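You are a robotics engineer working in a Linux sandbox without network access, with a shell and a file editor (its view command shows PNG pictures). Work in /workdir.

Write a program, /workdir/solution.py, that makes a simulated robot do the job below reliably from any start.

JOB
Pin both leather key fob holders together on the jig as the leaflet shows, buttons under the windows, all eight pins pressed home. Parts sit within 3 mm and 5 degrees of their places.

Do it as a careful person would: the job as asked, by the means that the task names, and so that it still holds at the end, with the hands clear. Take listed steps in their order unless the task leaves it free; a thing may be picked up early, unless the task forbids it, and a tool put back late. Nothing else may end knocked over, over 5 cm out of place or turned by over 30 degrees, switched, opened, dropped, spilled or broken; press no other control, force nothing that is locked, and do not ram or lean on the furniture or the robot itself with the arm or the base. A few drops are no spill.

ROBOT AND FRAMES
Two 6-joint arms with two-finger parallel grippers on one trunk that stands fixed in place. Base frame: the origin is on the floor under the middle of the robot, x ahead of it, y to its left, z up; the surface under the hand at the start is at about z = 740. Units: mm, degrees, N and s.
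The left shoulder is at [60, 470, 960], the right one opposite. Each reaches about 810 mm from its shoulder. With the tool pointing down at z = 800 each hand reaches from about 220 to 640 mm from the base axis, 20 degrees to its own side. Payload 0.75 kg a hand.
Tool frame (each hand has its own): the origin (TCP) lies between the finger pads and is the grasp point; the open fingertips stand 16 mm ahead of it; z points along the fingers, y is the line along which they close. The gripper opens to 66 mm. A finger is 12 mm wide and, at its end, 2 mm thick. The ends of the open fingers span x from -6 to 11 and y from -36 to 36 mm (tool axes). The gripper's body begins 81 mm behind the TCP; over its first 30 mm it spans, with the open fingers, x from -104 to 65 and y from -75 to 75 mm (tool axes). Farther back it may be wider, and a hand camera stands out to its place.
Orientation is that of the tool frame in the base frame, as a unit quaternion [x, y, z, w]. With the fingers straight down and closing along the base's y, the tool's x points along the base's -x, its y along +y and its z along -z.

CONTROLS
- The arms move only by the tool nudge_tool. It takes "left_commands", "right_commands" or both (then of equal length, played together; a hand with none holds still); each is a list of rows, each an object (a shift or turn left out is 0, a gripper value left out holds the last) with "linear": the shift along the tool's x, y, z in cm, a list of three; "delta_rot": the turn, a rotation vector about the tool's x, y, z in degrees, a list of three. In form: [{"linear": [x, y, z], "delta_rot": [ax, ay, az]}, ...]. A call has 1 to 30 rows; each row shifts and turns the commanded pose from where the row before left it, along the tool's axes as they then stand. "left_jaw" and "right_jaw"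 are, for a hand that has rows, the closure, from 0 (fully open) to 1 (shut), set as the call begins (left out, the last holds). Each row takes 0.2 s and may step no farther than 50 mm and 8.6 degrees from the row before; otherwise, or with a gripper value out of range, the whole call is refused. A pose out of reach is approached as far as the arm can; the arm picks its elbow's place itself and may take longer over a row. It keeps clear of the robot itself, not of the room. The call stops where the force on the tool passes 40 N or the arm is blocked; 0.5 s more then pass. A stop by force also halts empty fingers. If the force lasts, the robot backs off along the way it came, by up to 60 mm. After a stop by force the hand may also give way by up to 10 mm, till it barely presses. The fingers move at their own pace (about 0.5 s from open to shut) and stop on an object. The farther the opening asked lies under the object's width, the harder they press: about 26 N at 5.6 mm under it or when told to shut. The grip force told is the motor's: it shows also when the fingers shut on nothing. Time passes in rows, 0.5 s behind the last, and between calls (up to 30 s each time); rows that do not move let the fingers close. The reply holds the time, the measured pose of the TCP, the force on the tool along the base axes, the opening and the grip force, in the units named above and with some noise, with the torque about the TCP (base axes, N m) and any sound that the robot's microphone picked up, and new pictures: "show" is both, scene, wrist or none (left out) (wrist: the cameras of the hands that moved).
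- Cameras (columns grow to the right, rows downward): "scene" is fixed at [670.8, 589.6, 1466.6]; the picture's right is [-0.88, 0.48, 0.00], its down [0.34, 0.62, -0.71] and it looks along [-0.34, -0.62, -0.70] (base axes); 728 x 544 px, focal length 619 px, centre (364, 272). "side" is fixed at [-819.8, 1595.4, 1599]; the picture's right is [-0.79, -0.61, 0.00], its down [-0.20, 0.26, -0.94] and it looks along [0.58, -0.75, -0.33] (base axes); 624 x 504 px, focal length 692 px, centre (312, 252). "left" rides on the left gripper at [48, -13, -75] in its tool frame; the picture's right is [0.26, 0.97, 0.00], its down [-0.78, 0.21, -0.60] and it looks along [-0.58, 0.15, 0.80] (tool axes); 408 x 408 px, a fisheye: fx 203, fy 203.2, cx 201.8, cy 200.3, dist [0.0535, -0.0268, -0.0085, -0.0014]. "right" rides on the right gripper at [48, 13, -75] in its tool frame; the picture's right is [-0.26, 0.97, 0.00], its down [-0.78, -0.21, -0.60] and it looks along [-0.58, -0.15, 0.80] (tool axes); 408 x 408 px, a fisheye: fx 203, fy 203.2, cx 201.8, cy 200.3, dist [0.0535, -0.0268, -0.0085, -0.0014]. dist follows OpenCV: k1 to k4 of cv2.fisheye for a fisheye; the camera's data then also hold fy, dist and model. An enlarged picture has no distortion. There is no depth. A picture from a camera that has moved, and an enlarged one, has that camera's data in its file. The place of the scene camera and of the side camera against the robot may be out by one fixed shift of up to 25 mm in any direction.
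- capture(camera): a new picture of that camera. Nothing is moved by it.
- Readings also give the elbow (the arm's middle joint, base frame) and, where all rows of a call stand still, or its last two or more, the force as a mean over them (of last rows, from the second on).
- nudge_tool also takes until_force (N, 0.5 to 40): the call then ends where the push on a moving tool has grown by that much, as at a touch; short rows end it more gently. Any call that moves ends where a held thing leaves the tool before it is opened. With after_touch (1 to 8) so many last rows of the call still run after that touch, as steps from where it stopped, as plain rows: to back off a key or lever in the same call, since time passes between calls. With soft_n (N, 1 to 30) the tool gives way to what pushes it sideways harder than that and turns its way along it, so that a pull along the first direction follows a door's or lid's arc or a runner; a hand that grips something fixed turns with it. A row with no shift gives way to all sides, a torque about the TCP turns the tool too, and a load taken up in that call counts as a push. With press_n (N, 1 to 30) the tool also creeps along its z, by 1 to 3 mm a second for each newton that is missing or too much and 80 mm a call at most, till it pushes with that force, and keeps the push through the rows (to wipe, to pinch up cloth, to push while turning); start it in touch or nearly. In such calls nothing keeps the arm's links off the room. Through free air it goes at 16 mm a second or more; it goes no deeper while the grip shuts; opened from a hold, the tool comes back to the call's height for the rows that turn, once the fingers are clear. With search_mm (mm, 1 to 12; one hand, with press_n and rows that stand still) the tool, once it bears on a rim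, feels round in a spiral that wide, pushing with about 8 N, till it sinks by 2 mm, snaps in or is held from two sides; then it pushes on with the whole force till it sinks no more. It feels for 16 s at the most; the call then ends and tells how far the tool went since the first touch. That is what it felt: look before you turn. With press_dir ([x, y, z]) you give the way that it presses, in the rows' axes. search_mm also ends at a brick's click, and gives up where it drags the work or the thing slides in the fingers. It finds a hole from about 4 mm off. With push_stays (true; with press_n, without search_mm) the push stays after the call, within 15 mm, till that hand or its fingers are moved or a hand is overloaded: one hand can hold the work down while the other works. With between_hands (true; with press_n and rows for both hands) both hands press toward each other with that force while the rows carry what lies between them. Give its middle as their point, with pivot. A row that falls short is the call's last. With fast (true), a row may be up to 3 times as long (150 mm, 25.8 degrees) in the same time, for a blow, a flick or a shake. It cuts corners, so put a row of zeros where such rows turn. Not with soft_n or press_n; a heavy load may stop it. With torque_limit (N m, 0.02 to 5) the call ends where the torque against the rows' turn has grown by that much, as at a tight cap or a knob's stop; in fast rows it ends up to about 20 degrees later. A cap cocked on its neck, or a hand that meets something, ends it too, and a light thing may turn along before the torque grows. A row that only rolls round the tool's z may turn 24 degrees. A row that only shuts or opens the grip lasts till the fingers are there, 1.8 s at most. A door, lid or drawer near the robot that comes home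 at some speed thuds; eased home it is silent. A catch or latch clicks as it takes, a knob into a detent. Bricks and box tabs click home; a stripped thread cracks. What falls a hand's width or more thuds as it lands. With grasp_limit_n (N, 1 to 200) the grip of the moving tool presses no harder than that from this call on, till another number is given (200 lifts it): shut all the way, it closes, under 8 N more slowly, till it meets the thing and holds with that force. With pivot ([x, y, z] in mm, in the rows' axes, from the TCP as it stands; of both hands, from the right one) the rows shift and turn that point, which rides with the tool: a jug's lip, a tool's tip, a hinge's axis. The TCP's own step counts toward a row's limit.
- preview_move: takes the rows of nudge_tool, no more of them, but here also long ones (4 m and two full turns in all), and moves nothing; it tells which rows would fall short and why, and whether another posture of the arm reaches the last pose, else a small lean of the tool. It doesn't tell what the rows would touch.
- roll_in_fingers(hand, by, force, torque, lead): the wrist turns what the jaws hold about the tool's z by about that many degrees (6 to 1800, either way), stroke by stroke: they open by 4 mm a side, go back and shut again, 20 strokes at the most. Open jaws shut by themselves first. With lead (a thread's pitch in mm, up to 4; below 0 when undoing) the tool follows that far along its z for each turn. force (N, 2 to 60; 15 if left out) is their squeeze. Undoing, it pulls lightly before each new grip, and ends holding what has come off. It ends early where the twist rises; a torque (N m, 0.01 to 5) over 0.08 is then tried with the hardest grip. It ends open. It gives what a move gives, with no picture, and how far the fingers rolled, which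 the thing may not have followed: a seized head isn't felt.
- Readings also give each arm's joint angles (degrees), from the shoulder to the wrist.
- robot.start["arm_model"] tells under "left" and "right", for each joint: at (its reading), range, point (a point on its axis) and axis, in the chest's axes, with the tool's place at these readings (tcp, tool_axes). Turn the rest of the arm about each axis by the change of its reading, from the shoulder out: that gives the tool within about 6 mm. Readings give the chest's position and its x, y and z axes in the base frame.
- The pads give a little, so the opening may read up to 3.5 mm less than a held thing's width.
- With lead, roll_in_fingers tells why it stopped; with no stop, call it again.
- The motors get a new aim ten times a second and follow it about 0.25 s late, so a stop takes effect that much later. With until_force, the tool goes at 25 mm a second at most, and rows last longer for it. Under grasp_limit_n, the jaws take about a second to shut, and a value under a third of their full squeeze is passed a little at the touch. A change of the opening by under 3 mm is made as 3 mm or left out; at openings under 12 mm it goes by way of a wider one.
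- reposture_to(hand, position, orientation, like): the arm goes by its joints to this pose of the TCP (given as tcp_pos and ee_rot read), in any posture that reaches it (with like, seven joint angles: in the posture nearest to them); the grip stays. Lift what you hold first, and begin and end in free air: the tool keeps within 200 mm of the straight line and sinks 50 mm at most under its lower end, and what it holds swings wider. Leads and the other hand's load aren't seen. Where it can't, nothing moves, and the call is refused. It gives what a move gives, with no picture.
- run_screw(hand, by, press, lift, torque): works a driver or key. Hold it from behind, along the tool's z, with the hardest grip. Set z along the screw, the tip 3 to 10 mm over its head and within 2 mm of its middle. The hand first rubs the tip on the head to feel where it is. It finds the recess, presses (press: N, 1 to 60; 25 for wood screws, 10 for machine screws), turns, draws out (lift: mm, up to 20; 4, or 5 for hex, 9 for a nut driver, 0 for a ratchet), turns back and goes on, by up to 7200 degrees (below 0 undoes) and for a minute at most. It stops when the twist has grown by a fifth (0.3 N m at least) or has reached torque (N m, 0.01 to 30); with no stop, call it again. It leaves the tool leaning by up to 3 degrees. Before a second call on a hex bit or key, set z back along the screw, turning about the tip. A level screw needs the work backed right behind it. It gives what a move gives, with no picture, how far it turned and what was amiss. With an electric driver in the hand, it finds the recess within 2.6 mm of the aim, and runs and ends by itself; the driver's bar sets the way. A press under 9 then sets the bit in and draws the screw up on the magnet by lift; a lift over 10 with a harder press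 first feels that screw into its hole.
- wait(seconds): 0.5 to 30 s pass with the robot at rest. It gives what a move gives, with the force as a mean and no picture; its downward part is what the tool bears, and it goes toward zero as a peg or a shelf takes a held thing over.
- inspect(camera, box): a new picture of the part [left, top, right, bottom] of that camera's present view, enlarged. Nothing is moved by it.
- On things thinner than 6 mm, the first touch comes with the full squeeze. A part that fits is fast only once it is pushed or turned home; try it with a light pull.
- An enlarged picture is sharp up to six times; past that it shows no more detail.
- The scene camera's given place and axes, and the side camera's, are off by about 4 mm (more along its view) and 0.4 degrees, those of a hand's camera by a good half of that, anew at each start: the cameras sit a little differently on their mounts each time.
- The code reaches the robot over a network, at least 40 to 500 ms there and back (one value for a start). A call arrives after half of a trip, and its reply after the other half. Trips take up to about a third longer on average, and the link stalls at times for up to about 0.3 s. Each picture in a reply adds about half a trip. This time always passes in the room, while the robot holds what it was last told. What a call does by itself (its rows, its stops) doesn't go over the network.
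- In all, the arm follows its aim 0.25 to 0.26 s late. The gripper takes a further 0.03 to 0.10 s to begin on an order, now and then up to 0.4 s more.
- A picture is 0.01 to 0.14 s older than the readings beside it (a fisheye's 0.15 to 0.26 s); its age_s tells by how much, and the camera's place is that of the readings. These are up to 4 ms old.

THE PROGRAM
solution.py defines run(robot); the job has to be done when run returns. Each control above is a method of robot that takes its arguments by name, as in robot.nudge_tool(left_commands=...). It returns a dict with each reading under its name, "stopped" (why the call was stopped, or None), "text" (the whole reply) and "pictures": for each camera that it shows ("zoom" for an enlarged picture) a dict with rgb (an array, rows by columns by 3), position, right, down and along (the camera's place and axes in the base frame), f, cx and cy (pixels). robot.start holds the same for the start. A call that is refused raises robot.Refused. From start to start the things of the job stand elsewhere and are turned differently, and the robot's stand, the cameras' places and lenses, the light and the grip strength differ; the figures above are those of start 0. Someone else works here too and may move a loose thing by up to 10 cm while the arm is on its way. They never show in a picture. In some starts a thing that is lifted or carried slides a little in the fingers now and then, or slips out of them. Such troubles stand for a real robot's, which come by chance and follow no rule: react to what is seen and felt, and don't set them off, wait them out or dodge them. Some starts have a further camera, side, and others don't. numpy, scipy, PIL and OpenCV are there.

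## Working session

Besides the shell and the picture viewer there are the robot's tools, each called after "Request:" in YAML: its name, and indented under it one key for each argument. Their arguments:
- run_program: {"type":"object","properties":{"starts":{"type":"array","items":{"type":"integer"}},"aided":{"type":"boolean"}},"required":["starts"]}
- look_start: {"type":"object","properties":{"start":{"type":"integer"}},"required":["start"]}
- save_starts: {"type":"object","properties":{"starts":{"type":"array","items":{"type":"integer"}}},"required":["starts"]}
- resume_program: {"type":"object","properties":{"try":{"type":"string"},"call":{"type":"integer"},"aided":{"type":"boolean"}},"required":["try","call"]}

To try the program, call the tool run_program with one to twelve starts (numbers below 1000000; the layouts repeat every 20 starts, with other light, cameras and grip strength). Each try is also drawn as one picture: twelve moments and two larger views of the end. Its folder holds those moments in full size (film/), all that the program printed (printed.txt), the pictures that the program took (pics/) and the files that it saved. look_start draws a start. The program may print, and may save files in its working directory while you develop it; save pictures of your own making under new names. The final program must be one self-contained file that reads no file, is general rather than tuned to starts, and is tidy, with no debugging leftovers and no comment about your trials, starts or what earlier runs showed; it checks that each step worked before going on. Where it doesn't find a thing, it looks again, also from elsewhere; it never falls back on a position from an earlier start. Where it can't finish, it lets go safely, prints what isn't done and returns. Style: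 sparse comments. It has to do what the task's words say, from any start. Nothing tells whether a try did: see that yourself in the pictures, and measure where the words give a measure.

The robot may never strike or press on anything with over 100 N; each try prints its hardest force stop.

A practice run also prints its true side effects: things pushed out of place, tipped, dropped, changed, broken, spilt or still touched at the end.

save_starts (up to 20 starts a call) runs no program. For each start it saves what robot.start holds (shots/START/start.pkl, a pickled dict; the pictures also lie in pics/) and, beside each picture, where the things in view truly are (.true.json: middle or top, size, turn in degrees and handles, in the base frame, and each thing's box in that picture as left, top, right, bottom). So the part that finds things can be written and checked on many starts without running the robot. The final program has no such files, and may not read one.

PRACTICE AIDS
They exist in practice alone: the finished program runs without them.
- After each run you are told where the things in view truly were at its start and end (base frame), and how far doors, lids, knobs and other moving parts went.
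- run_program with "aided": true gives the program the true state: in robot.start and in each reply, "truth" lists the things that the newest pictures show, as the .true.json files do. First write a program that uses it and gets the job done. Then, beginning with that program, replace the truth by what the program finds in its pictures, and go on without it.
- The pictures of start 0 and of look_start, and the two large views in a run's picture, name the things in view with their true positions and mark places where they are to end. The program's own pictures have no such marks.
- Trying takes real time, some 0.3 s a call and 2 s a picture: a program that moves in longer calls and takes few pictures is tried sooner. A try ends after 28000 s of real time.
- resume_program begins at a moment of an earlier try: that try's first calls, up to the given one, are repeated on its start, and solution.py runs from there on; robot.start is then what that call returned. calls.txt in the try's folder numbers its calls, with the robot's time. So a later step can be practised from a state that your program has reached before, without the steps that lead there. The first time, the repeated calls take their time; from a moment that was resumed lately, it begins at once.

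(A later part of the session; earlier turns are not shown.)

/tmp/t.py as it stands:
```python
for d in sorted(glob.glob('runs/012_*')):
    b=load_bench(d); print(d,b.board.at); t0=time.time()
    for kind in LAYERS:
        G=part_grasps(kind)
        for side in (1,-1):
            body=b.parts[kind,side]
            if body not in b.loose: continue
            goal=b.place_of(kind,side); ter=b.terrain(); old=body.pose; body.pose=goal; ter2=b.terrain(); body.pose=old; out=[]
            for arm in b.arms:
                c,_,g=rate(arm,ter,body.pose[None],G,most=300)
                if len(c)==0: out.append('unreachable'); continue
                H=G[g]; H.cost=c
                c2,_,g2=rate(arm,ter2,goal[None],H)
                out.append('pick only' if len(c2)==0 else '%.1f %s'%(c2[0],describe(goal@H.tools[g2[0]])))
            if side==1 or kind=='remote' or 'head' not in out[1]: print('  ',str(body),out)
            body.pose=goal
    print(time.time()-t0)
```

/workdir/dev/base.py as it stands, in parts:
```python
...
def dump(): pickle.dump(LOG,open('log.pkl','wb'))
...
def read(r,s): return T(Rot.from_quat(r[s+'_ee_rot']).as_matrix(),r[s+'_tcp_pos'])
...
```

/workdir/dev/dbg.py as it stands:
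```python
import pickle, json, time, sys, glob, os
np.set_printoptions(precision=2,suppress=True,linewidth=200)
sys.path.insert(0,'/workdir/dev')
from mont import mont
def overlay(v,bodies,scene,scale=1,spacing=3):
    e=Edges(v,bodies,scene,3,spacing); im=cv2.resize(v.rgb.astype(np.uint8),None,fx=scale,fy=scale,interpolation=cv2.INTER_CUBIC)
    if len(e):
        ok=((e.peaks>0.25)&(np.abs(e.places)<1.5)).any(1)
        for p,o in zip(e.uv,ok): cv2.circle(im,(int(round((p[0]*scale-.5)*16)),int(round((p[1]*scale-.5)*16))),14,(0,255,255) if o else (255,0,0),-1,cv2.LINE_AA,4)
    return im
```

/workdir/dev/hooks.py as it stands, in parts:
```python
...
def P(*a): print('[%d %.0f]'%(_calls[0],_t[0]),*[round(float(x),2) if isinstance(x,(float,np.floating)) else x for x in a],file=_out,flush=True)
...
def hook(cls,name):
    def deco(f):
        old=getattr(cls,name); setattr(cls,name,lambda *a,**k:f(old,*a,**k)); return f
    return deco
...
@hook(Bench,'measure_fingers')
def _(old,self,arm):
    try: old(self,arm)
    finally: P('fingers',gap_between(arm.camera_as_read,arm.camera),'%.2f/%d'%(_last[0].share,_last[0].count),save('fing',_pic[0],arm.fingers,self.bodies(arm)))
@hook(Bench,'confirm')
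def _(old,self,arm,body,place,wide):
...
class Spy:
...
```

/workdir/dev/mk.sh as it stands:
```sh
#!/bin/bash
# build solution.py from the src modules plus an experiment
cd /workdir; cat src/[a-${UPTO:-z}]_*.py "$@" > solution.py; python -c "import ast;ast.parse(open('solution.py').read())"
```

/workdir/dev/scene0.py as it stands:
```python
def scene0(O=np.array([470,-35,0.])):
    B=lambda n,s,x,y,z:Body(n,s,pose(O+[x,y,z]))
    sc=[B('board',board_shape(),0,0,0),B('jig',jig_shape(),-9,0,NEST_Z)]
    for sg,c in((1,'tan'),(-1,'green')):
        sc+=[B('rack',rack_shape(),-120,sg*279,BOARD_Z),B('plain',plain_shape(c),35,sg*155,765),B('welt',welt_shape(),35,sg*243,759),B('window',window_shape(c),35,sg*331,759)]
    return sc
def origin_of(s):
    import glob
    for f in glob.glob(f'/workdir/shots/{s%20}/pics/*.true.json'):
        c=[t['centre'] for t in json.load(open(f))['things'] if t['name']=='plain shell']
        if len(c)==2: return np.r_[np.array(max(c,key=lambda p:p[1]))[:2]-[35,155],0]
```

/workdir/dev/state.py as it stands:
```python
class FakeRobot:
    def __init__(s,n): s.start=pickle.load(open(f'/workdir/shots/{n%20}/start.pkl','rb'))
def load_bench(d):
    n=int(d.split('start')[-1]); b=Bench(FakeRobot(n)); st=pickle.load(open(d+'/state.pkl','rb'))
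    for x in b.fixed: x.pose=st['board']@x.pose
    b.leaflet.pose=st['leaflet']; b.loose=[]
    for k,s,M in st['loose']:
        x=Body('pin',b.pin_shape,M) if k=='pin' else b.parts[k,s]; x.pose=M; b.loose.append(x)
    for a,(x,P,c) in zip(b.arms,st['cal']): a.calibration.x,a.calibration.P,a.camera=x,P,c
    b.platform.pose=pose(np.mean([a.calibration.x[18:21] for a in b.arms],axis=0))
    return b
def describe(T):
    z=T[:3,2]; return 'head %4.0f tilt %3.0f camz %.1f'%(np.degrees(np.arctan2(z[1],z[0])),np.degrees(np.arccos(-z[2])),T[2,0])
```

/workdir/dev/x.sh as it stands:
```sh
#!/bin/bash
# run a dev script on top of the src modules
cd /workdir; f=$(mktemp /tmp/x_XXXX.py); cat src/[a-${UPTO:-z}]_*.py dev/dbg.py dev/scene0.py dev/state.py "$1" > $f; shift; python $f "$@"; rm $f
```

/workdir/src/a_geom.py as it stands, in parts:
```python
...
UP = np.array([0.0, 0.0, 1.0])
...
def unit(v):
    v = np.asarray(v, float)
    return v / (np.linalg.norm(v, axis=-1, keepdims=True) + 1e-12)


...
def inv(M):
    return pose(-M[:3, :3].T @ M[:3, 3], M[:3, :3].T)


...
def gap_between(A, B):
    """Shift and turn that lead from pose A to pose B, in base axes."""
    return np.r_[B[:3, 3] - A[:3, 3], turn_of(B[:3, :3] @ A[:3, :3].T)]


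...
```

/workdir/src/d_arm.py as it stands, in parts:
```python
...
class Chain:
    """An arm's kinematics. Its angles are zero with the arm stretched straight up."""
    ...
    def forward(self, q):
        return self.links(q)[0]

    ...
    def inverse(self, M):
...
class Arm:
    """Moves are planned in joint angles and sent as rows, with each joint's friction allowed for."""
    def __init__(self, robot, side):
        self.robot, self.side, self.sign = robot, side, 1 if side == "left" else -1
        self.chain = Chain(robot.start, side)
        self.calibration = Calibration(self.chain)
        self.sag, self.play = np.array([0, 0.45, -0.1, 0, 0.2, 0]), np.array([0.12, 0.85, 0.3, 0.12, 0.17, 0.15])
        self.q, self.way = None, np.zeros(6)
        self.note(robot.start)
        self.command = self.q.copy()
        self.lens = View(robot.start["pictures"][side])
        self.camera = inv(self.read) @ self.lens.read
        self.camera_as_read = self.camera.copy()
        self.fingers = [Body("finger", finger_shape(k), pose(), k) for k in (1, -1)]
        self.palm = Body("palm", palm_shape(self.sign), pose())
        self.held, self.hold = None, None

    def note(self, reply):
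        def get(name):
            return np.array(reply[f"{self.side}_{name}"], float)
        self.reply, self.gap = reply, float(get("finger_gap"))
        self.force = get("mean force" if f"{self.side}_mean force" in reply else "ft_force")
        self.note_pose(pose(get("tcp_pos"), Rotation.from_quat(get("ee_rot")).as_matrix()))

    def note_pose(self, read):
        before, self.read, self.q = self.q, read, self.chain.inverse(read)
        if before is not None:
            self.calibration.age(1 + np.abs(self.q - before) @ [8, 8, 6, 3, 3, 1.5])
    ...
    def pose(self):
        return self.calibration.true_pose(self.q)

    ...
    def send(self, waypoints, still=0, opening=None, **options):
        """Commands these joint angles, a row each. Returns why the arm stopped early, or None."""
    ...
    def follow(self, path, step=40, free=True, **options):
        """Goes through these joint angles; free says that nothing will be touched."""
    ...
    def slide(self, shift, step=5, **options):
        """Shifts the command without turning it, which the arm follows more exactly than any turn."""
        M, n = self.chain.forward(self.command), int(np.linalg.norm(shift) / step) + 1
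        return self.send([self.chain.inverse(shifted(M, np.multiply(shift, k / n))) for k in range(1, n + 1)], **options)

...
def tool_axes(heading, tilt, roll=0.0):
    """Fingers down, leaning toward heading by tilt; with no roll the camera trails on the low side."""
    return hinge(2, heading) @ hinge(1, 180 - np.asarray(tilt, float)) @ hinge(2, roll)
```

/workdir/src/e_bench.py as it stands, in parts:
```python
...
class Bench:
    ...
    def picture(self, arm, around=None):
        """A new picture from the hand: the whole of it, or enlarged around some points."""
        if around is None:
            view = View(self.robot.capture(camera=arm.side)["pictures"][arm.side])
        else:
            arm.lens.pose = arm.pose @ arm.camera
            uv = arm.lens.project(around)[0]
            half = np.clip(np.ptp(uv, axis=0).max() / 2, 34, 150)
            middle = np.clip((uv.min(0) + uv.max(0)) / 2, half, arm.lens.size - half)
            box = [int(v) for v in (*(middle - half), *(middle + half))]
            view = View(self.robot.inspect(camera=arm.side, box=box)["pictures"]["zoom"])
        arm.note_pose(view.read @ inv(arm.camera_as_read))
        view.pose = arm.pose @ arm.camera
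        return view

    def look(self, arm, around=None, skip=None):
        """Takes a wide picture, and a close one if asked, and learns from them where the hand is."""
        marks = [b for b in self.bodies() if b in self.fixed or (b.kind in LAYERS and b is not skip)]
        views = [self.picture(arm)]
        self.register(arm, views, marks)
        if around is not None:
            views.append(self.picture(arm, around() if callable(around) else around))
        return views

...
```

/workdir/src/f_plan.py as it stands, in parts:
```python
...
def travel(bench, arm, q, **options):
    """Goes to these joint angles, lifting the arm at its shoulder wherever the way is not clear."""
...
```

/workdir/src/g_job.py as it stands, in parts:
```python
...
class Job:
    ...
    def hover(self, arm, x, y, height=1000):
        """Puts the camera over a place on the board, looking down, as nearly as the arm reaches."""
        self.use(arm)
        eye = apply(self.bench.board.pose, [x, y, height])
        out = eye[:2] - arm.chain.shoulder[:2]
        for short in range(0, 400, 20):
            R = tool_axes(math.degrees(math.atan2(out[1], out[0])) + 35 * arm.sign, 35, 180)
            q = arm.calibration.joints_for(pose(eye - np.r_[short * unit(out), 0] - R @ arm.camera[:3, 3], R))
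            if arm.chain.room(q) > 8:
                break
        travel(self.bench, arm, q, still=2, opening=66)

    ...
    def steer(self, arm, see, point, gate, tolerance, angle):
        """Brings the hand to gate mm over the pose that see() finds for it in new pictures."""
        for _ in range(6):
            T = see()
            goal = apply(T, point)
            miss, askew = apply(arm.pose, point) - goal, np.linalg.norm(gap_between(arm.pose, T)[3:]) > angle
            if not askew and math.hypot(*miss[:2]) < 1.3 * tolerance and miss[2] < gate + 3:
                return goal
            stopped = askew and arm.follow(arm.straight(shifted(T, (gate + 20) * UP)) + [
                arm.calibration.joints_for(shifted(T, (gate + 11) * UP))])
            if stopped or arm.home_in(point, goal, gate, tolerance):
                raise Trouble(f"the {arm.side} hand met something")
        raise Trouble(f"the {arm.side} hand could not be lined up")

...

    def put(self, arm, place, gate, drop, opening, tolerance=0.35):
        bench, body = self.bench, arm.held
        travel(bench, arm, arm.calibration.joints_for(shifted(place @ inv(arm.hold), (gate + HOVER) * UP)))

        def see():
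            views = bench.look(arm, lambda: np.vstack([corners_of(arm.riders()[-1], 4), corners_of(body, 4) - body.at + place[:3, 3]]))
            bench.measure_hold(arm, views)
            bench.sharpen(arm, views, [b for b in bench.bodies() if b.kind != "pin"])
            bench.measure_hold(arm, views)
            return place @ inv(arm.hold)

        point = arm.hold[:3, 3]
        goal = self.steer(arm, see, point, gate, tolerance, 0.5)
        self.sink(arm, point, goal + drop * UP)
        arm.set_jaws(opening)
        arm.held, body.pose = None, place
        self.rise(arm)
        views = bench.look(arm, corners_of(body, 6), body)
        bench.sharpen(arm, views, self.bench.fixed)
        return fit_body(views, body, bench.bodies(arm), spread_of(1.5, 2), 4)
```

Request:
run_program:
  starts: [0]
  aided: true

```text
start 0: the program ran to its end; ended at 112 s after 80 calls; force stops 0; side effects: none; picture: runs/014_start0/film.png
truly, at the start (base frame, mm): plain shell middle [505.0, 120.0, 763.0], turned 0.0 degrees; car remote middle [557.0, -73.0, 761.0], turned 94.0 degrees; ring welt middle [489.0, 208.0, 761.0], turned 0.0 degrees; window shell middle [505.0, 296.0, 765.0], turned 0.0 degrees; plain shell middle [505.0, -190.0, 763.0], turned 0.0 degrees; car remote middle [363.0, -210.0, 761.0], turned -68.0 degrees; ring welt middle [489.0, -278.0, 761.0], turned 0.0 degrees; window shell middle [505.0, -366.0, 765.0], turned 0.0 degrees; stitching pin middle [293.0, -10.0, 746.0], turned 180.0 degrees; stitching pin middle [301.0, 251.0, 751.0], turned -159.0 degrees; stitching pin middle [580.0, 147.0, 758.0], turned 2.0 degrees; stitching pin middle [297.0, 12.0, 746.0], turned -163.0 degrees; stitching pin middle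 [541.0, 2.0, 758.0], turned 38.0 degrees; stitching pin middle [369.0, -86.0, 758.0], turned -91.0 degrees; stitching pin middle [605.0, -350.0, 746.0], turned 79.0 degrees; stitching pin middle [287.0, -338.0, 746.0], turned 180.0 degrees
truly, at the end (base frame, mm): plain shell middle [505.0, 120.0, 763.0], turned 0.0 degrees; car remote middle [557.0, -73.0, 761.0], turned 94.0 degrees; ring welt middle [489.0, 208.0, 761.0], turned 0.0 degrees; window shell middle [505.0, 296.0, 765.0], turned 0.0 degrees; plain shell middle [505.0, -190.0, 763.0], turned 0.0 degrees; car remote middle [363.0, -210.0, 761.0], turned -68.0 degrees; ring welt middle [489.0, -278.0, 761.0], turned 0.0 degrees; window shell middle [505.0, -366.0, 765.0], turned 0.0 degrees; stitching pin middle [293.0, -10.0, 746.0], turned 180.0 degrees; stitching pin middle [301.0, 251.0, 751.0], turned -159.0 degrees; stitching pin middle [580.0, 147.0, 758.0], turned 2.0 degrees; stitching pin middle [297.0, 12.0, 746.0], turned -163.0 degrees; stitching pin middle [541.0, 2.0, 758.0], turned 38.0 degrees; stitching pin middle [369.0, -86.0, 758.0], turned -91.0 degrees; stitching pin middle [605.0, -350.0, 746.0], turned 79.0 degrees; stitching pin middle [287.0, -338.0, 746.0], turned 180.0 degrees
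```

```bash
cd /workdir && awk '$1>=43 && $1<=100' runs/014_start0/joints.txt | sed 's/  */ /g; s/\[ /[/g' | cut -c1-250
```

```text
45 l 2 dc [0.58 1.09 -0.9 0.06 -0.45 0.37] dq [0.61 0.81 -0.33 0.02 -0.68 0.3 ] lag [-0.21 -0.19 0.07 -0.4 0.64 -0.04] q [-47. 56. 69. 39. 42. 112.] sag [0.34 0.23 0.03 -0.54 -0.05 0.36] play [0.08 0.66 0.35 0.05 0.2 0.19]
48 l 2 dc [-0.22 -3.15 0.84 -0.77 1.99 1.18] dq [0.24 -1.56 0.25 -0.97 1.54 1.88] lag [-0.02 1.65 -0.92 -0.43 0.4 0.36] q [-47. 55. 69. 38. 44. 114.] sag [0.05 0.37 -0.16 -0.54 0.25 0.23] play [0.08 0.66 0.3 0.05 0.27 0.22]
49 l 3 dc [0. 1.49 0.11 1.08 -1.25 -1.48] dq [0.05 -0.12 0.1 0.76 -0.92 -1.07] lag [0.03 0.03 -0.93 -0.75 0.73 0.77] q [-47. 55. 69. 39. 43. 113.] sag [0.05 0.74 -0.43 -0.5 0.5 0.44] play [0.08 0.75 0.37 0.05 0.21 0.22]
50 l 2 dc [-0.31 0.47 0.91 1.02 -0.9 -1.61] dq [-0.2 0.47 0.55 1.02 -0.74 -1.83] lag [0.14 0.03 -1.29 -0.76 0.89 0.55] q [-47. 55. 69. 40. 42. 111.] sag [0.05 0.74 -0.43 -0.5 0.5 0.44] play [0.08 0.75 0.37 0.05 0.21 0.22]
51 l 2 dc [-0.06 0.37 0.5 0.66 -0.63 -0.92] dq [-0.09 0.32 0.47 0.55 -0.62 -0.61] lag [0.12 -0.02 -1.33 -0.86 0.9 0.87] q [-47. 56. 70. 40. 42. 110.] sag [0.06 0.76 -0.73 -0.62 0.61 0.37] play [0.08 0.74 0.37 0.08 0.23 0.2 ]
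52 l 1 dc [0. 0.55 -0.03 0.4 -0.39 -0.52] dq [-0.01 0.39 0.28 0.39 -0.37 -0.56] lag [0.1 -0.17 -1.01 -0.87 0.91 0.83] q [-47. 56. 70. 41. 41. 110.] sag [0.06 0.74 -0.86 -0.72 0.64 0.55] play [0.08 0.74 0.37 0.08 0.23 0.2 ]
53 l 2 dc [0.05 -3.27 -0.97 -1.71 2.16 2.45] dq [-0.12 -1.52 0.09 -0.83 1.48 1.59] lag [-0.06 1.58 0.05 0.01 0.24 -0.02] q [-48. 55. 70. 40. 43. 111.] sag [0.06 0.74 -0.86 -0.72 0.64 0.55] play [0.08 0.74 0.37 0.08 0.23 0.2 ]
54 l 5 dc [-0.16 2.4 -0.14 1.66 -1.63 -2.35] dq [-0.06 0.5 -0.09 1.28 -1.26 -1.9 ] lag [0.03 -0.32 0.09 -0.37 0.6 0.43] q [-48. 55. 70. 41. 42. 109.] sag [0.06 0.8 -0.86 -0.33 0.54 0.33] play [0.08 0.76 0.37 0.18 0.26 0.26]
55 l 3 dc [0.14 0.12 2.04 1.7 -1.67 -2.12] dq [-0.04 0.3 0.91 1.75 -1.53 -2.3 ] lag [-0.15 -0.14 -1.03 -0.33 0.75 0.25] q [-48. 55. 71. 43. 40. 107.] sag [0.06 0.58 -0.86 -0.25 0.42 0.23] play [0.08 0.81 0.37 0.16 0.23 0.23]
56 l 1 dc [0.1 0.13 0.75 0.74 -0.69 -0.87] dq [0.07 0.15 0.72 0.48 -0.78 -0.61] lag [-0.18 -0.13 -1.06 -0.58 0.66 0.52] q [-48. 55. 72. 43. 39. 106.] sag [0.06 0.64 -0.74 -0.2 0.48 0.1 ] play [0.08 0.81 0.37 0.16 0.23 0.23]
59 l 4 dc [0.33 -0.49 -2.21 -5.11 3.19 6.13] dq [0.48 -0.86 -0.84 -5.06 2.87 5.78] lag [-0.31 -0.2 -0.07 -0.3 0.62 -0.13] q [-47. 55. 70. 38. 42. 112.] sag [0.06 0.67 -0.71 -0.33 0.45 0.21] play [0.08 0.81 0.37 0.16 0.23 0.23]
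60 l 2 dc [0.31 1.29 -1.96 -0.51 0.37 0.93] dq [0.36 1.27 -1.73 -0.47 -0.03 0.78] lag [-0.26 -0.22 0.17 -0.26 0.21 -0.28] q [-47. 56. 69. 38. 42. 113.] sag [0.06 0.63 -0.11 -0.22 0.41 -0.13] play [0.08 0.81 0.37 0.16 0.23 0.23]
61 l 1 dc [0. 0.3 -0.01 0.2 -0.23 -0.27] dq [0.06 0.57 -0.54 -0.24 0.13 0.26] lag [-0.21 0.05 -0.37 -0.7 0.57 0.25] q [-47. 57. 68. 38. 43. 113.] sag [-0.09 0.61 -0.17 -0.34 0.41 -0.08] play [0.11 0.81 0.36 0.13 0.23 0.22]
62 l 2 dc [-0.04 -3.41 0.58 -1.52 1.76 1.87] dq [-0.04 -1.79 0.19 -0.64 1.07 1.05] lag [-0.21 1.67 -0.76 0.18 -0.11 -0.57] q [-47. 55. 68. 37. 44. 114.] sag [-0.09 0.61 -0.17 -0.34 0.41 -0.08] play [0.11 0.81 0.36 0.13 0.23 0.22]
63 l 4 dc [-0.36 1.55 1.32 1.97 -2.09 -2.95] dq [-0.13 -0.1 1.33 1.4 -1.5 -2.26] lag [0.02 0.01 -0.76 -0.4 0.47 0.12] q [-47. 55. 70. 38. 42. 112.] sag [-0.09 0.76 -0.31 -0.11 0.23 -0.24] play [0.11 0.85 0.39 0.13 0.27 0.22]
64 l 3 dc [0. 1.3 -0.02 0.93 -0.99 -1.23] dq [-0.06 1.02 0.22 1.2 -1.12 -1.51] lag [-0.04 -0.27 -0.51 -0.12 0.34 -0.15] q [-47. 56. 70. 40. 41. 110.] sag [-0.09 0.76 -0.34 -0.2 0.21 -0.15] play [0.11 0.85 0.39 0.15 0.27 0.24]
67 l 1 dc [0.33 -0.08 0.32 0.14 -0.35 0.07] dq [0.27 -0.22 0.69 0.1 -0.58 0.09] lag [-0.35 -0.19 -0.61 -0.27 0.52 -0.18] q [-47. 56. 70. 40. 41. 110.] sag [-0.09 0.76 -0.34 -0.2 0.21 -0.15] play [0.11 0.85 0.39 0.15 0.27 0.24]
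70 l 2 dc [0.06 -2.91 -0.09 -1.49 2.03 2.04] dq [0.33 -1.26 0.31 -1.58 1.66 2.52] lag [-0.31 1.65 -0.47 -0.27 0.33 0.15] q [-47. 55. 70. 38. 43. 113.] sag [-0.18 0.16 -0.26 -0.2 0.24 -0.15] play [0.14 0.85 0.39 0.15 0.27 0.24]
71 l 4 dc [-0.36 2.8 -1.65 0.85 -0.7 -1.42] dq [0.07 0.97 -1.45 0.44 -0.16 -1.12] lag [0.13 -0.18 -0.27 -0.69 0.86 0.45] q [-47. 56. 69. 39. 42. 112.] sag [-0.17 0.54 -0.26 -0.34 0.45 0.17] play [0.14 0.85 0.39 0.12 0.22 0.16]
72 l 2 dc [-0.2 -0.21 1.58 1.03 -0.95 -1.53] dq [-0.25 -0.07 0.79 1.07 -1.21 -1.62] lag [0.09 -0.04 -1.06 -0.65 0.6 0.36] q [-47. 56. 70. 40. 41. 110.] sag [-0.17 0.62 -0.51 -0.48 0.57 0.24] play [0.14 0.83 0.33 0.15 0.24 0.18]
73 l 1 dc [0.41 -0.1 0.8 0.48 -0.74 -0.31] dq [0.03 0.01 0.67 0.32 -0.57 -0.28] lag [-0.29 0.07 -1.18 -0.81 0.77 0.39] q [-47. 56. 70. 40. 41. 110.] sag [-0.1 0.62 -0.64 -0.49 0.44 0.21] play [0.15 0.83 0.37 0.15 0.24 0.18]
74 l 1 dc [0. 0.25 -0.01 0.19 -0.18 -0.24] dq [0.15 0.12 0.17 0.2 -0.31 -0.15] lag [-0.14 -0.05 -1. -0.8 0.64 0.48] q [-47. 56. 70. 40. 40. 109.] sag [-0.1 0.62 -0.74 -0.59 0.49 0.21] play [0.15 0.83 0.37 0.15 0.24 0.18]
77 l 2 dc [0.01 -3.23 -0.07 -1.56 2.09 2.11] dq [0.25 -1.76 0.41 -0.93 1.39 1.8 ] lag [-0.18 1.64 -0.92 -0.06 0.31 0.01] q [-47. 54. 70. 39. 42. 111.] sag [-0.1 0.62 -0.74 -0.59 0.49 0.21] play [0.15 0.83 0.37 0.15 0.24 0.18]
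78 l 5 dc [-0.49 2.66 -0.83 1.42 -1.15 -2.26] dq [-0.43 0.97 -0.21 1.04 -0.59 -1.87] lag [-0.12 -0.06 -0.3 -0.43 0.87 0.41] q [-48. 55. 70. 40. 42. 109.] sag [-0.06 0.73 -0.74 -0.36 0.53 0.2 ] play [0.14 0.86 0.37 0.21 0.24 0.18]
79 l 2 dc [0.39 0.5 -0.01 0.33 -0.58 -0.13] dq [0.09 0.43 -0.06 0.37 -0.61 -0.32] lag [-0.42 -0.12 -0.35 -0.39 0.84 0.22] q [-47. 56. 70. 41. 41. 109.] sag [-0.18 0.77 -0.7 -0.28 0.59 0.22] play [0.11 0.85 0.38 0.19 0.25 0.19]
80 l 2 dc [0.13 -0.33 1.39 0.84 -0.87 -0.99] dq [0.2 -0.02 0.66 0.61 -1.04 -0.82] lag [-0.35 0.18 -1.09 -0.62 0.67 0.4 ] q [-47. 56. 71. 41. 40. 108.] sag [-0.18 0.74 -0.7 -0.23 0.59 0.11] play [0.11 0.85 0.38 0.19 0.25 0.19]
```

```bash
cd /workdir && python - <<'E'
p='src/e_bench.py'; s=open(p).read()
s=s.replace('''        arm.note_pose(view.read @ inv(arm.camera_as_read))
''','')
s=s.replace('''        views = [self.picture(arm)]
        self.register''','''        arm.note(self.robot.wait(seconds=0.5))
        views = [self.picture(arm)]
        self.register''')
open(p,'w').write(s)
p='src/d_arm.py'; s=open(p).read()
s=s.replace('''        self.camera_as_read = self.camera.copy()
''','')
s=s.replace('''        self.note_pose(pose(get("tcp_pos"), Rotation.from_quat(get("ee_rot")).as_matrix()))

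    def note_pose(self, read):
        before, self.read, self.q = self.q, read, self.chain.inverse(read)
''','''        self.read = pose(get("tcp_pos"), Rotation.from_quat(get("ee_rot")).as_matrix())
        before, self.q = self.q, self.chain.inverse(self.read)
''')
open(p,'w').write(s)
p='src/g_job.py'; s=open(p).read()
s=s.replace("travel(self.bench, arm, q, still=2, opening=66)","travel(self.bench, arm, q, opening=66)")
open(p,'w').write(s)
p='dev/hooks.py'; s=open(p).read()
s=s.replace('''def _(old,self,arm):
    try: old(self,arm)
    finally: P('fingers',gap_between(arm.camera_as_read,arm.camera)''','''def _(old,self,arm):
    c=arm.camera
    try: old(self,arm)
    finally: P('fingers',gap_between(c,arm.camera)''')
s+='''
@hook(Bench,'look')
def _(old,self,arm,*a):
    q=arm.q; r=old(self,arm,*a); print('creep',arm.q-q,file=_jl); return r
'''
open(p,'w').write(s)
E
dev/mk.sh dev/hooks.py dev/e_flat.py
```

```text
(no output)
```

Request:
run_program:
  starts: [0]
  aided: true

```text
start 0: the program ran to its end; ended at 180 s after 148 calls; force stops 0; side effects: fob cup beige is still touched; picture: runs/015_start0/film.png
truly, at the start (base frame, mm): plain shell middle [505.0, 120.0, 763.0], turned 0.0 degrees; car remote middle [557.0, -73.0, 761.0], turned 94.0 degrees; ring welt middle [489.0, 208.0, 761.0], turned 0.0 degrees; window shell middle [505.0, 296.0, 765.0], turned 0.0 degrees; plain shell middle [505.0, -190.0, 763.0], turned 0.0 degrees; car remote middle [363.0, -210.0, 761.0], turned -68.0 degrees; ring welt middle [489.0, -278.0, 761.0], turned 0.0 degrees; window shell middle [505.0, -366.0, 765.0], turned 0.0 degrees; stitching pin middle [293.0, -10.0, 746.0], turned 180.0 degrees; stitching pin middle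 [301.0, 251.0, 751.0], turned -159.0 degrees; stitching pin middle [580.0, 147.0, 758.0], turned 2.0 degrees; stitching pin middle [297.0, 12.0, 746.0], turned -163.0 degrees; stitching pin middle [541.0, 2.0, 758.0], turned 38.0 degrees; stitching pin middle [369.0, -86.0, 758.0], turned -91.0 degrees; stitching pin middle [605.0, -350.0, 746.0], turned 79.0 degrees; stitching pin middle [287.0, -338.0, 746.0], turned 180.0 degrees
truly, at the end (base frame, mm): plain shell middle [461.0, 21.0, 799.0], turned 0.0 degrees; car remote middle [557.0, -73.0, 761.0], turned 94.0 degrees; ring welt middle [489.0, 208.0, 761.0], turned 0.0 degrees; window shell middle [505.0, 296.0, 765.0], turned 0.0 degrees; plain shell middle [505.0, -190.0, 763.0], turned 0.0 degrees; car remote middle [363.0, -210.0, 761.0], turned -68.0 degrees; ring welt middle [489.0, -278.0, 761.0], turned 0.0 degrees; window shell middle [505.0, -366.0, 765.0], turned 0.0 degrees; stitching pin middle [293.0, -10.0, 746.0], turned 180.0 degrees; stitching pin middle [300.0, 251.0, 751.0], turned -156.0 degrees; stitching pin middle [580.0, 147.0, 758.0], turned 2.0 degrees; stitching pin middle [297.0, 12.0, 746.0], turned -163.0 degrees; stitching pin middle [542.0, 2.0, 758.0], turned 38.0 degrees; stitching pin middle [605.0, -350.0, 746.0], turned 79.0 degrees; stitching pin middle [287.0, -338.0, 746.0], turned 180.0 degrees; pinning jig middle [455.0, -35.0, 768.0], turned -90.0 degrees
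```

```bash
cd /workdir && sed -n '/PICK/,$p' runs/015_start0/dbg.txt | grep -vE 'reg |hold|sharp|refit' | cut -c1-150 | head -70
```

```text
[50 72] PICK left tan plain shell at [ 35. 155. 765.] rot [0. 0. 0.] head 0 tilt 30 camz 0.5 width [58.] [66.] cost [1.2]
[62 96]   home_in [-1.83 -0.44 15.38] -> [ 0.65 -0.57  7.44] 5 calls
[66 99]   sink [ 0.57 -0.28  7.12] -> [ 0.41  0.77 -0.28] dF [-0.64 -0.12 -0.58]
[67 101]   jaws 0 57.0 26.2
[68 102] PUT
[75 109]   home_in [-1.34  1.29 15.8 ] -> [-0.04  0.24  6.06] 2 calls
[91 125]   home_in [-0.5  -0.53 15.49] -> [ 0.78 -0.54 21.43] 12 calls
[102 135]   home_in [ 0.77 -0.04 21.06] -> [-0.31  0.03  7.05] 7 calls
[116 149]   home_in [-2.76  2.03 14.29] -> [0.17 0.29 5.99] 10 calls
[132 165]   home_in [-0.04  0.49 15.48] -> [0.16 0.82 6.93] 12 calls
[148 180]   home_in [-1.95  0.83 13.67] -> [ 0.03 -0.59 17.18] 12 calls
[148 180] Traceback (most recent call last):
  File "solution.py", line 1536, in run
    r=job.put(arm,goal,gate,drop,H.opening[0])
  File "solution.py", line 1416, in put
    goal = self.steer(arm, see, point, gate, tolerance, 0.5)
  File "solution.py", line 1364, in steer
    raise Trouble(f"the {arm.side} hand could not be lined up")
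<run_path>.Trouble: the left hand could not be lined up

[148 180] cpu 11.01
```

```bash
cd /workdir && awk '($1>=70 && $1<=118) || $1=="creep"' runs/015_start0/joints.txt | tail -n +11 | sed 's/  */ /g; s/\[ /[/g; s/ sag.*//; s/ q .*//' | cut -c1-250 | head -48; sed -n '/PUT/,$p' runs/015_start0/dbg.txt | head -18 | cut -c1-120
```

```text
creep [0. 0.02 -0.05 -0.02 0.02 0.02]
creep [0.01 0.01 0.07 0.06 -0.07 -0.08]
creep [-0.01 0.1 -0.22 -0.01 0.2 0.09]
73 l 4 dc [0.28 -0.06 1.97 0.23 -1.72 -0.43] dq [0.05 -0.21 1.42 0.15 -1.63 -0.34] lag [-0.18 -0.54 -0.23 -0.2 0.24 0.18]
74 l 1 dc [0.08 1.14 -1.93 -0.35 0.6 0.66] dq [0.06 1.16 -1.1 -0.15 0.23 0.43] lag [-0.2 -0.51 0.6 0.01 -0.13 -0.05]
75 l 1 dc [0. 0.37 0.03 0.17 -0.32 -0.29] dq [-0.01 0.52 -0.34 -0.02 0.11 -0.02] lag [-0.21 -0.36 0.23 -0.18 0.3 0.23]
creep [0. 0.02 -0.06 -0.02 0.03 0.03]
79 l 4 dc [-0.01 -1.51 1.68 -0.35 -0.41 -0.03] dq [0.07 -1.4 0.88 -0.37 -0.36 -0.18] lag [-0.13 -0.23 -0.62 -0.22 0.37 0.11]
80 l 2 dc [0.11 0.65 -0.25 0.16 -0.38 -0.2 ] dq [0.01 0.69 -0.03 -0.02 -0.19 0.03] lag [-0.22 -0.19 -0.4 -0.4 0.56 0.35]
81 l 2 dc [0.09 0.78 -1.96 -0.52 0.91 0.94] dq [0.18 0.72 -1.3 -0.14 0.31 0.61] lag [-0.13 -0.25 0.26 -0.02 -0.04 0.02]
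82 l 1 dc [-0.2 -0.76 1.31 0.26 -0.34 -0.59] dq [-0.01 -0.05 0.23 -0. 0.03 -0.17] lag [0.06 0.46 -0.82 -0.28 0.33 0.43]
83 l 2 dc [0. -2.76 0.21 -0.88 1.7 1.29] dq [0.02 -1.75 0.53 -0.35 1.37 1.03] lag [0.07 1.47 -0.49 0.24 -0.01 0.17]
84 l 4 dc [-0.18 2.65 -1.33 0.56 -0.98 -1.1 ] dq [-0.08 0.72 -0.4 0.28 -0.55 -1.06] lag [0.18 -0.45 0.44 -0.04 0.42 0.21]
85 l 2 dc [-0.12 -0.42 2.19 0.78 -1.37 -1.39] dq [-0.07 -0.15 1.2 0.74 -1.3 -1.24] lag [0.22 -0.18 -0.55 -0.07 0.49 0.36]
86 l 2 dc [-0.05 1.11 -0.7 0.19 -0.31 -0.35] dq [-0.09 0.92 -0.09 0.3 -0.29 -0.44] lag [0.17 -0.38 0.06 0.04 0.51 0.27]
87 l 2 dc [0.02 -2.56 -1.04 -1.03 2.13 1.58] dq [-0.02 -0.53 -0.95 -0.98 1.94 1.58] lag [0.14 1.64 0.15 0.09 0.32 0.27]
88 l 3 dc [0.14 0.62 1.68 0.97 -1.93 -1.55] dq [0.05 -0.18 1.22 0.65 -1.95 -1.49] lag [0.05 0.84 -0.31 -0.23 0.3 0.33]
89 l 2 dc [0.16 0.5 0.68 0.52 -1.03 -0.74] dq [-0.03 0.01 0.33 0.6 -0.73 -0.91] lag [-0.14 0.35 -0.67 -0.15 0.59 0.16]
90 l 1 dc [0.05 0.21 0.6 0.38 -0.67 -0.58] dq [0.04 -0.08 0.85 0.46 -0.77 -0.64] lag [-0.14 0.06 -0.42 -0.08 0.5 0.1 ]
91 l 2 dc [-0. -2.79 -1.31 -1.1 1.91 1.49] dq [0.07 -1.16 -0.89 -1.07 1.66 1.58] lag [-0.07 1.69 0.01 -0.05 0.25 0.19]
creep [-0.04 -0.02 -0.11 0.09 0.13 -0.14]
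95 l 3 dc [-0. 2.33 0.2 0.02 -0. 0.9 ] dq [0.03 0.3 -0.33 -0.19 0.3 0.95] lag [-0.08 -0.36 -0.63 -0.17 0.68 0.09]
96 l 2 dc [-0.12 0.66 0.26 0.43 -0.68 -0.79] dq [0.02 0.57 0.51 0.53 -1.12 -0.88] lag [0.06 -0.45 -0.38 -0.06 0.23 0. ]
97 l 1 dc [-0.09 0.43 0.16 0.29 -0.43 -0.54] dq [-0.02 0.5 0.11 0.27 -0.51 -0.36] lag [0.13 -0.38 -0.43 -0.08 0.15 0.18]
98 l 1 dc [-0.07 0.22 0.05 0.13 -0.18 -0.27] dq [0.02 0.14 0.12 0.17 -0.08 -0.29] lag [0.22 -0.46 -0.36 -0.05 0.25 0.15]
99 l 2 dc [0.15 -3.19 -1.1 -0.98 1.96 1.35] dq [-0.01 -1.24 -0.31 -0.6 1.57 1.19] lag [0.06 1.48 0.43 0.34 -0.15 -0. ]
100 l 4 dc [-0.15 1.05 1.95 1.4 -2.32 -2.4 ] dq [0.01 -0.14 1.44 1.04 -2.1 -2.13] lag [0.22 0.29 -0.08 -0.01 0.07 0.27]
101 l 2 dc [-0.14 1.23 -0.75 0.26 -0.3 -0.51] dq [-0.04 0.51 -0.14 0.19 -0.24 -0.44] lag [0.31 -0.43 0.53 -0.08 0.14 0.34]
102 l 1 dc [-0.1 0.38 -0.01 0.2 -0.23 -0.39] dq [-0.12 0.34 0.14 0.25 -0.35 -0.38] lag [0.3 -0.46 0.68 -0.02 0.03 0.34]
creep [-0.01 0.06 -0.12 -0.03 0.05 0.04]
106 l 4 dc [0.44 -0.34 -1.15 -2.15 2.77 3.72] dq [0.08 -0.49 -1.22 -2.28 2.84 3.6 ] lag [-0.07 -0.55 0.48 -0.18 0.15 0.26]
107 l 2 dc [0.11 1.14 -1.56 -0.19 0.29 0.41] dq [0.1 1.26 -1.48 -0.11 0.09 0.37] lag [-0.08 -0.43 0.56 -0.1 -0.05 0.22]
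108 l 1 dc [0.04 0.31 -0.06 0.1 -0.22 -0.14] dq [-0.05 0.33 -0.12 0.13 0.07 -0.16] lag [-0.17 -0.4 0.5 -0.07 0.25 0.2 ]
109 l 2 dc [0.05 -3.34 -0.23 -0.82 1.92 1.28] dq [0.01 -1.43 -0.36 -0.51 2. 0.84] lag [-0.21 1.51 0.37 0.25 0.33 -0.24]
110 l 5 dc [-0.3 1.42 1.79 1.38 -2.45 -2.57] dq [-0. -0.08 0.71 0.81 -2.12 -2.04] lag [0.09 -0. -0.71 -0.31 0.65 0.29]
111 l 2 dc [0.15 -0.04 1.52 0.66 -1.27 -0.98] dq [0.05 -0.12 1.57 0.55 -1.43 -0.93] lag [-0.01 -0.08 -0.66 -0.42 0.49 0.34]
112 l 3 dc [-0.25 0.85 1.07 0.97 -1.39 -1.73] dq [-0.03 0.17 1.48 1.21 -1.5 -1.59] lag [0.21 -0.76 -0.25 -0.18 0.38 0.47]
113 l 2 dc [-0.04 -2.87 -1.57 -1.27 2.1 1.9 ] dq [-0.05 -0.86 -0.47 -1.32 1.33 1.45] lag [0.21 1.25 0.86 -0.22 -0.39 0.02]
114 l 5 dc [0.33 1.22 1.79 1.41 -2.57 -2.04] dq [0.02 -0.12 0.95 1.48 -2.12 -2.04] lag [-0.11 -0.09 0.02 -0.15 0.05 0.01]
115 l 3 dc [0.03 0.67 1.13 0.96 -1.42 -1.45] dq [0.05 0.23 1.02 0.9 -1.35 -1.34] lag [-0.08 -0.52 -0.09 -0.21 0.13 0.12]
116 l 1 dc [0. 0.32 0.01 0.19 -0.26 -0.28] dq [-0.02 0.38 -0.1 0.18 -0.09 -0.23] lag [-0.11 -0.47 -0.21 -0.21 0.29 0.17]
creep [-0.01 -0.01 0.09 0.18 -0.11 -0.06]
creep [-0.03 0.1 -0.16 -0. 0.17 0.04]
[68 102] PUT
[71 106]   reg left [ 0.48  0.44  0.09  0.1  -0.01  0.06] 0.81/405 o030_reg.jpg
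[72 106]   hold moved [ 0.28  0.02 -0.08  0.45 -0.05  0.1 ] 0.64/371 gap 57.0 o031_hold.jpg
[72 106]   sharp [ 0.07 -0.01 -0.04  0.01 -0.01  0.08] 0.76/186
[72 106]   hold moved [-0.01  0.01 -0.01  0.09  0.04  0.03] 0.64/372 gap 57.0 o032_hold.jpg
[75 109]   home_in [-1.34  1.29 15.8 ] -> [-0.04  0.24  6.06] 2 calls
[77 110]   reg left [-0.03 -0.06  0.13  0.01  0.05 -0.  ] 0.83/370 o033_reg.jpg
[78 110]   hold moved [-0.01  0.01 -0.01  0.08  0.11  0.08] 0.70/401 gap 57.0 o034_hold.jpg
[78 110]   sharp [-0.1   0.01 -0.18  0.02  0.04  0.05] 0.70/142
[78 110]   hold moved [-0.    0.01 -0.01  0.03  0.01  0.01] 0.70/400 gap 57.0 o035_hold.jpg
[91 125]   home_in [-0.5  -0.53 15.49] -> [ 0.78 -0.54 21.43] 12 calls
[93 126]   reg left [-0.02  0.41  0.55  0.07  0.04  0.  ] 0.80/407 o036_reg.jpg
[94 126]   hold moved [ 0.06  0.01 -0.05 -0.07 -0.2  -0.06] 0.63/363 gap 57.0 o037_hold.jpg
[94 126]   sharp [-0.17  0.07 -0.2   0.03  0.05  0.08] 0.76/219
[94 126]   hold moved [ 0.01 -0.    0.   -0.03 -0.03 -0.01] 0.63/362 gap 57.0 o038_hold.jpg
[102 135]   home_in [ 0.77 -0.04 21.06] -> [-0.31  0.03  7.05] 7 calls
[104 136]   reg left [ 0.07  0.15 -0.14 -0.01  0.04  0.07] 0.82/382 o039_reg.jpg
[105 136]   hold moved [-0.04 -0.04  0.02 -0.01  0.16  0.09] 0.74/425 gap 57.0 o040_hold.jpg
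```

```bash
cd /workdir && python - <<'E'
p='src/g_job.py'; s=open(p).read()
s=s.replace("np.linalg.norm(gap_between(arm.pose, T)[3:]) > angle","np.linalg.norm(gap_between(arm.pose, T)[3:] * [0.5, 0.5, 1]) > angle")
s=s.replace("tolerance=0.35","tolerance=0.5").replace("gate, tolerance, 0.5)","gate, tolerance, 0.7)")
open(p,'w').write(s)
E
dev/mk.sh dev/hooks.py dev/e_flat.py
```

```text
(no output)
```

Request:
run_program:
  starts: [0]
  aided: true

```text
start 0: the program ran to its end; ended at 253 s after 210 calls; force stops 0; side effects: fob cup green is still touched; picture: runs/016_start0/film.png
truly, at the start (base frame, mm): plain shell middle [505.0, 120.0, 763.0], turned 0.0 degrees; car remote middle [557.0, -73.0, 761.0], turned 94.0 degrees; ring welt middle [489.0, 208.0, 761.0], turned 0.0 degrees; window shell middle [505.0, 296.0, 765.0], turned 0.0 degrees; plain shell middle [505.0, -190.0, 763.0], turned 0.0 degrees; car remote middle [363.0, -210.0, 761.0], turned -68.0 degrees; ring welt middle [489.0, -278.0, 761.0], turned 0.0 degrees; window shell middle [505.0, -366.0, 765.0], turned 0.0 degrees; stitching pin middle [293.0, -10.0, 746.0], turned 180.0 degrees; stitching pin middle [301.0, 251.0, 751.0], turned -159.0 degrees; stitching pin middle [580.0, 147.0, 758.0], turned 2.0 degrees; stitching pin middle [297.0, 12.0, 746.0], turned -163.0 degrees; stitching pin middle [541.0, 2.0, 758.0], turned 38.0 degrees; stitching pin middle [369.0, -86.0, 758.0], turned -91.0 degrees; stitching pin middle [605.0, -350.0, 746.0], turned 79.0 degrees; stitching pin middle [287.0, -338.0, 746.0], turned 180.0 degrees
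truly, at the end (base frame, mm): plain shell middle [462.0, 21.0, 785.0], turned 0.0 degrees; car remote middle [557.0, -73.0, 761.0], turned 94.0 degrees; ring welt middle [489.0, 208.0, 761.0], turned 0.0 degrees; window shell middle [505.0, 296.0, 765.0], turned 0.0 degrees; plain shell middle [462.0, -91.0, 790.0], turned 0.0 degrees; car remote middle [363.0, -210.0, 761.0], turned -68.0 degrees; ring welt middle [489.0, -278.0, 761.0], turned 0.0 degrees; window shell middle [505.0, -366.0, 765.0], turned 0.0 degrees; stitching pin middle [293.0, -10.0, 746.0], turned 180.0 degrees; stitching pin middle [300.0, 251.0, 751.0], turned -155.0 degrees; stitching pin middle [580.0, 147.0, 758.0], turned 2.0 degrees; stitching pin middle [297.0, 12.0, 746.0], turned -163.0 degrees; stitching pin middle [542.0, 2.0, 758.0], turned 38.0 degrees; stitching pin middle [369.0, -86.0, 758.0], turned -91.0 degrees; stitching pin middle [605.0, -350.0, 746.0], turned 79.0 degrees; pinning jig middle [455.0, -35.0, 768.0], turned -90.0 degrees
```

```bash
cd /workdir && sed -n '/PICK/,$p' runs/016_start0/dbg.txt | grep -vE 'reg |hold|sharp|refit|jaws' | cut -c1-150 | head -90
```

```text
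[48 71] PICK left tan plain shell at [ 35. 155. 765.] rot [0. 0. 0.] head 0 tilt 30 camz 0.5 width [58.] [66.] cost [1.2]
[57 92]   home_in [-0.35 -2.13 14.61] -> [-0.08 -1.03  6.7 ] 2 calls
[61 95]   sink [-0.4  -0.82  6.14] -> [-0.69  0.13 -0.7 ] dF [-0.04  0.77  0.38]
[63 98] PUT
[79 114]   home_in [ 0.54 -1.6  21.81] -> [-0.61  0.56  5.26] 12 calls
[86 119]   home_in [-1.93  0.79 15.95] -> [0.05 0.43 7.97] 3 calls
[101 135]   home_in [-0.02  0.83  7.25] -> [0.39 0.72 5.82] 12 calls
[106 140]   home_in [-0.22  0.3  17.47] -> [-0.1   0.04  4.61] 1 calls
[111 143]   sink [0.4  0.2  2.95] -> [ 1.27 -0.77  3.35] dF [-3.34  3.44  5.81]
[116 147] RESULT tan plain shell [ 0.84 -0.38  2.68  0.49 -2.39 -0.13] 0.84/505 o044_result.jpg
[116 147] PICK right green plain shell at [  35. -155.  765.] rot [0. 0. 0.] head 0 tilt 25 camz 0.4 width [58.] [66.] cost [1.]
[128 173]   home_in [-2.92  0.54 12.87] -> [0.45 0.33 5.83] 5 calls
[133 176]   sink [ 0.22 -0.07  5.33] -> [ 0.2  -0.56 -0.23] dF [ 0.15 -0.61  0.24]
[135 179] PUT
[146 190]   home_in [-0.51  0.12 22.09] -> [0.21 0.3  7.6 ] 7 calls
[161 206]   home_in [-2.32  0.21 16.1 ] -> [ 0.09 -0.32  6.18] 11 calls
[173 217]   home_in [-2.56 -3.29 12.54] -> [-0.21 -0.41  6.19] 8 calls
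[189 233]   home_in [-0.01 -0.64 16.03] -> [ 0.04 -1.32 12.21] 12 calls
[204 248]   home_in [-1.63 -2.1  14.79] -> [0.33 0.23 7.46] 11 calls
[210 253]   home_in [-0.71 -1.59 18.98] -> [ 0.11 -0.12  6.77] 2 calls
[210 253] Traceback (most recent call last):
  File "solution.py", line 1536, in run
    r=job.put(arm,goal,gate,drop,H.opening[0])
  File "solution.py", line 1416, in put
    goal = self.steer(arm, see, point, gate, tolerance, 0.7)
  File "solution.py", line 1364, in steer
    raise Trouble(f"the {arm.side} hand could not be lined up")
<run_path>.Trouble: the right hand could not be lined up

[210 253] cpu 12.33
```

```bash
cd /workdir && cat > dev/e_id.py <<'E'
def run(robot):
    r=Spy(robot); arm=Arm(r,'left'); log=[]; rng=np.random.default_rng(1)
    Arm(r,'right').follow([Chain(robot.start,'right').inverse(pose([340,-470,1040],tool_axes(0,10,90)))])
    q0=arm.chain.inverse(pose([461,21,960],tool_axes(0,30,180)))
    arm.follow([q0]); q0=arm.chain.inverse(pose([461,21,850],tool_axes(0,30,180))); arm.follow([q0])
    def rec(tag):
        q1=arm.q; arm.note(r.wait(seconds=1.0)); log.append((tag,arm.command.copy(),q1,arm.q.copy(),arm.reply['left_joint angles']))
    rec('start')
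    for j,step in ((4,0.08),(0,0.04),(2,0.1),(3,0.1)):
        for s in [1]*10+[-1]*20+[1]*10:
            arm.send([arm.command+s*step*np.eye(6)[j]]); rec('j%d'%j)
    out=unit(np.r_[arm.read[:2,3]-arm.chain.shoulder[:2],0])
    for s in [1]*12+[-1]*24+[1]*12:
        arm.slide(out*0.3*s); rec('rad')
    for s in [-1]*30:
        arm.slide(UP*0.5*s); rec('down')
    c=arm.chain.forward(arm.command)[:3,3]
    for k in range(60):
        arm.slide(c+rng.normal(0,1.5,3)-arm.chain.forward(arm.command)[:3,3]); rec('rand')
    pickle.dump(log,open('log.pkl','wb'))
E
dev/mk.sh dev/hooks.py dev/e_id.py
```

```text
(no output)
```

Request:
run_program:
  starts: [0]
  aided: true

```text
start 0: the program ran to its end; ended at 732 s after 600 calls; force stops 0; side effects: none; picture: runs/017_start0/film.png
truly, at the start (base frame, mm): plain shell middle [505.0, 120.0, 763.0], turned 0.0 degrees; car remote middle [557.0, -73.0, 761.0], turned 94.0 degrees; ring welt middle [489.0, 208.0, 761.0], turned 0.0 degrees; window shell middle [505.0, 296.0, 765.0], turned 0.0 degrees; plain shell middle [505.0, -190.0, 763.0], turned 0.0 degrees; car remote middle [363.0, -210.0, 761.0], turned -68.0 degrees; ring welt middle [489.0, -278.0, 761.0], turned 0.0 degrees; window shell middle [505.0, -366.0, 765.0], turned 0.0 degrees; stitching pin middle [293.0, -10.0, 746.0], turned 180.0 degrees; stitching pin middle [301.0, 251.0, 751.0], turned -159.0 degrees; stitching pin middle [580.0, 147.0, 758.0], turned 2.0 degrees; stitching pin middle [297.0, 12.0, 746.0], turned -163.0 degrees; stitching pin middle [541.0, 2.0, 758.0], turned 38.0 degrees; stitching pin middle [369.0, -86.0, 758.0], turned -91.0 degrees; stitching pin middle [605.0, -350.0, 746.0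], turned 79.0 degrees; stitching pin middle [287.0, -338.0, 746.0], turned 180.0 degrees
truly, at the end (base frame, mm): plain shell middle [505.0, 120.0, 763.0], turned 0.0 degrees; car remote middle [557.0, -73.0, 761.0], turned 94.0 degrees; ring welt middle [489.0, 208.0, 761.0], turned 0.0 degrees; window shell middle [505.0, 296.0, 765.0], turned 0.0 degrees; plain shell middle [505.0, -190.0, 763.0], turned 0.0 degrees; car remote middle [363.0, -210.0, 761.0], turned -68.0 degrees; ring welt middle [489.0, -278.0, 761.0], turned 0.0 degrees; window shell middle [505.0, -366.0, 765.0], turned 0.0 degrees; stitching pin middle [293.0, -10.0, 746.0], turned 180.0 degrees; stitching pin middle [301.0, 251.0, 751.0], turned -159.0 degrees; stitching pin middle [580.0, 147.0, 758.0], turned 2.0 degrees; stitching pin middle [297.0, 12.0, 746.0], turned -163.0 degrees; stitching pin middle [541.0, 2.0, 758.0], turned 38.0 degrees; stitching pin middle [369.0, -86.0, 758.0], turned -91.0 degrees; stitching pin middle [605.0, -350.0, 746.0], turned 79.0 degrees; stitching pin middle [287.0, -338.0, 746.0], turned 180.0 degrees
```

```bash
cd /workdir && cat > dev/plot.py <<'E'
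def plot(series,out='/tmp/a.png',w=1500,h=150):
    """series: list of (title,[arrays])"""
    cols=[(255,0,0),(0,0,255),(0,150,0),(0,0,0)]; ims=[]
    for title,arrs in series:
        im=np.full((h,w,3),255,np.uint8); lo=min(np.min(a) for a in arrs); hi=max(np.max(a) for a in arrs)+1e-9
        for a,c in zip(arrs,cols):
            p=np.column_stack([np.arange(len(a))*(w-10)/len(a)+5,h-5-(np.asarray(a)-lo)/(hi-lo)*(h-10)]).astype(np.int32)
            cv2.polylines(im,[p],False,c,1,cv2.LINE_AA)
        cv2.putText(im,'%s [%.2f %.2f]'%(title,lo,hi),(5,12),0,0.45,(0,0,0)); im[-1]=0; ims.append(im)
    cv2.imwrite(out,np.vstack(ims))
E
cat dev/plot.py > /tmp/t.py; cat >> /tmp/t.py <<'E'
log=pickle.load(open('runs/017_start0/log.pkl','rb'))
C=np.array([l[1] for l in log]);Q1=np.array([l[2] for l in log]);Q=np.array([l[3] for l in log])
plot([('j%d'%j,[C[:,j]-C[0,j],Q[:,j]-C[0,j]]) for j in range(6)],h=170)
print(Q[0], np.std(Q-Q1,0))
E
UPTO=d dev/x.sh /tmp/t.py
```

```text
[-56.16  57.35  52.23  30.13  56.24 109.6 ] [0.02 0.04 0.08 0.05 0.08 0.06]
```

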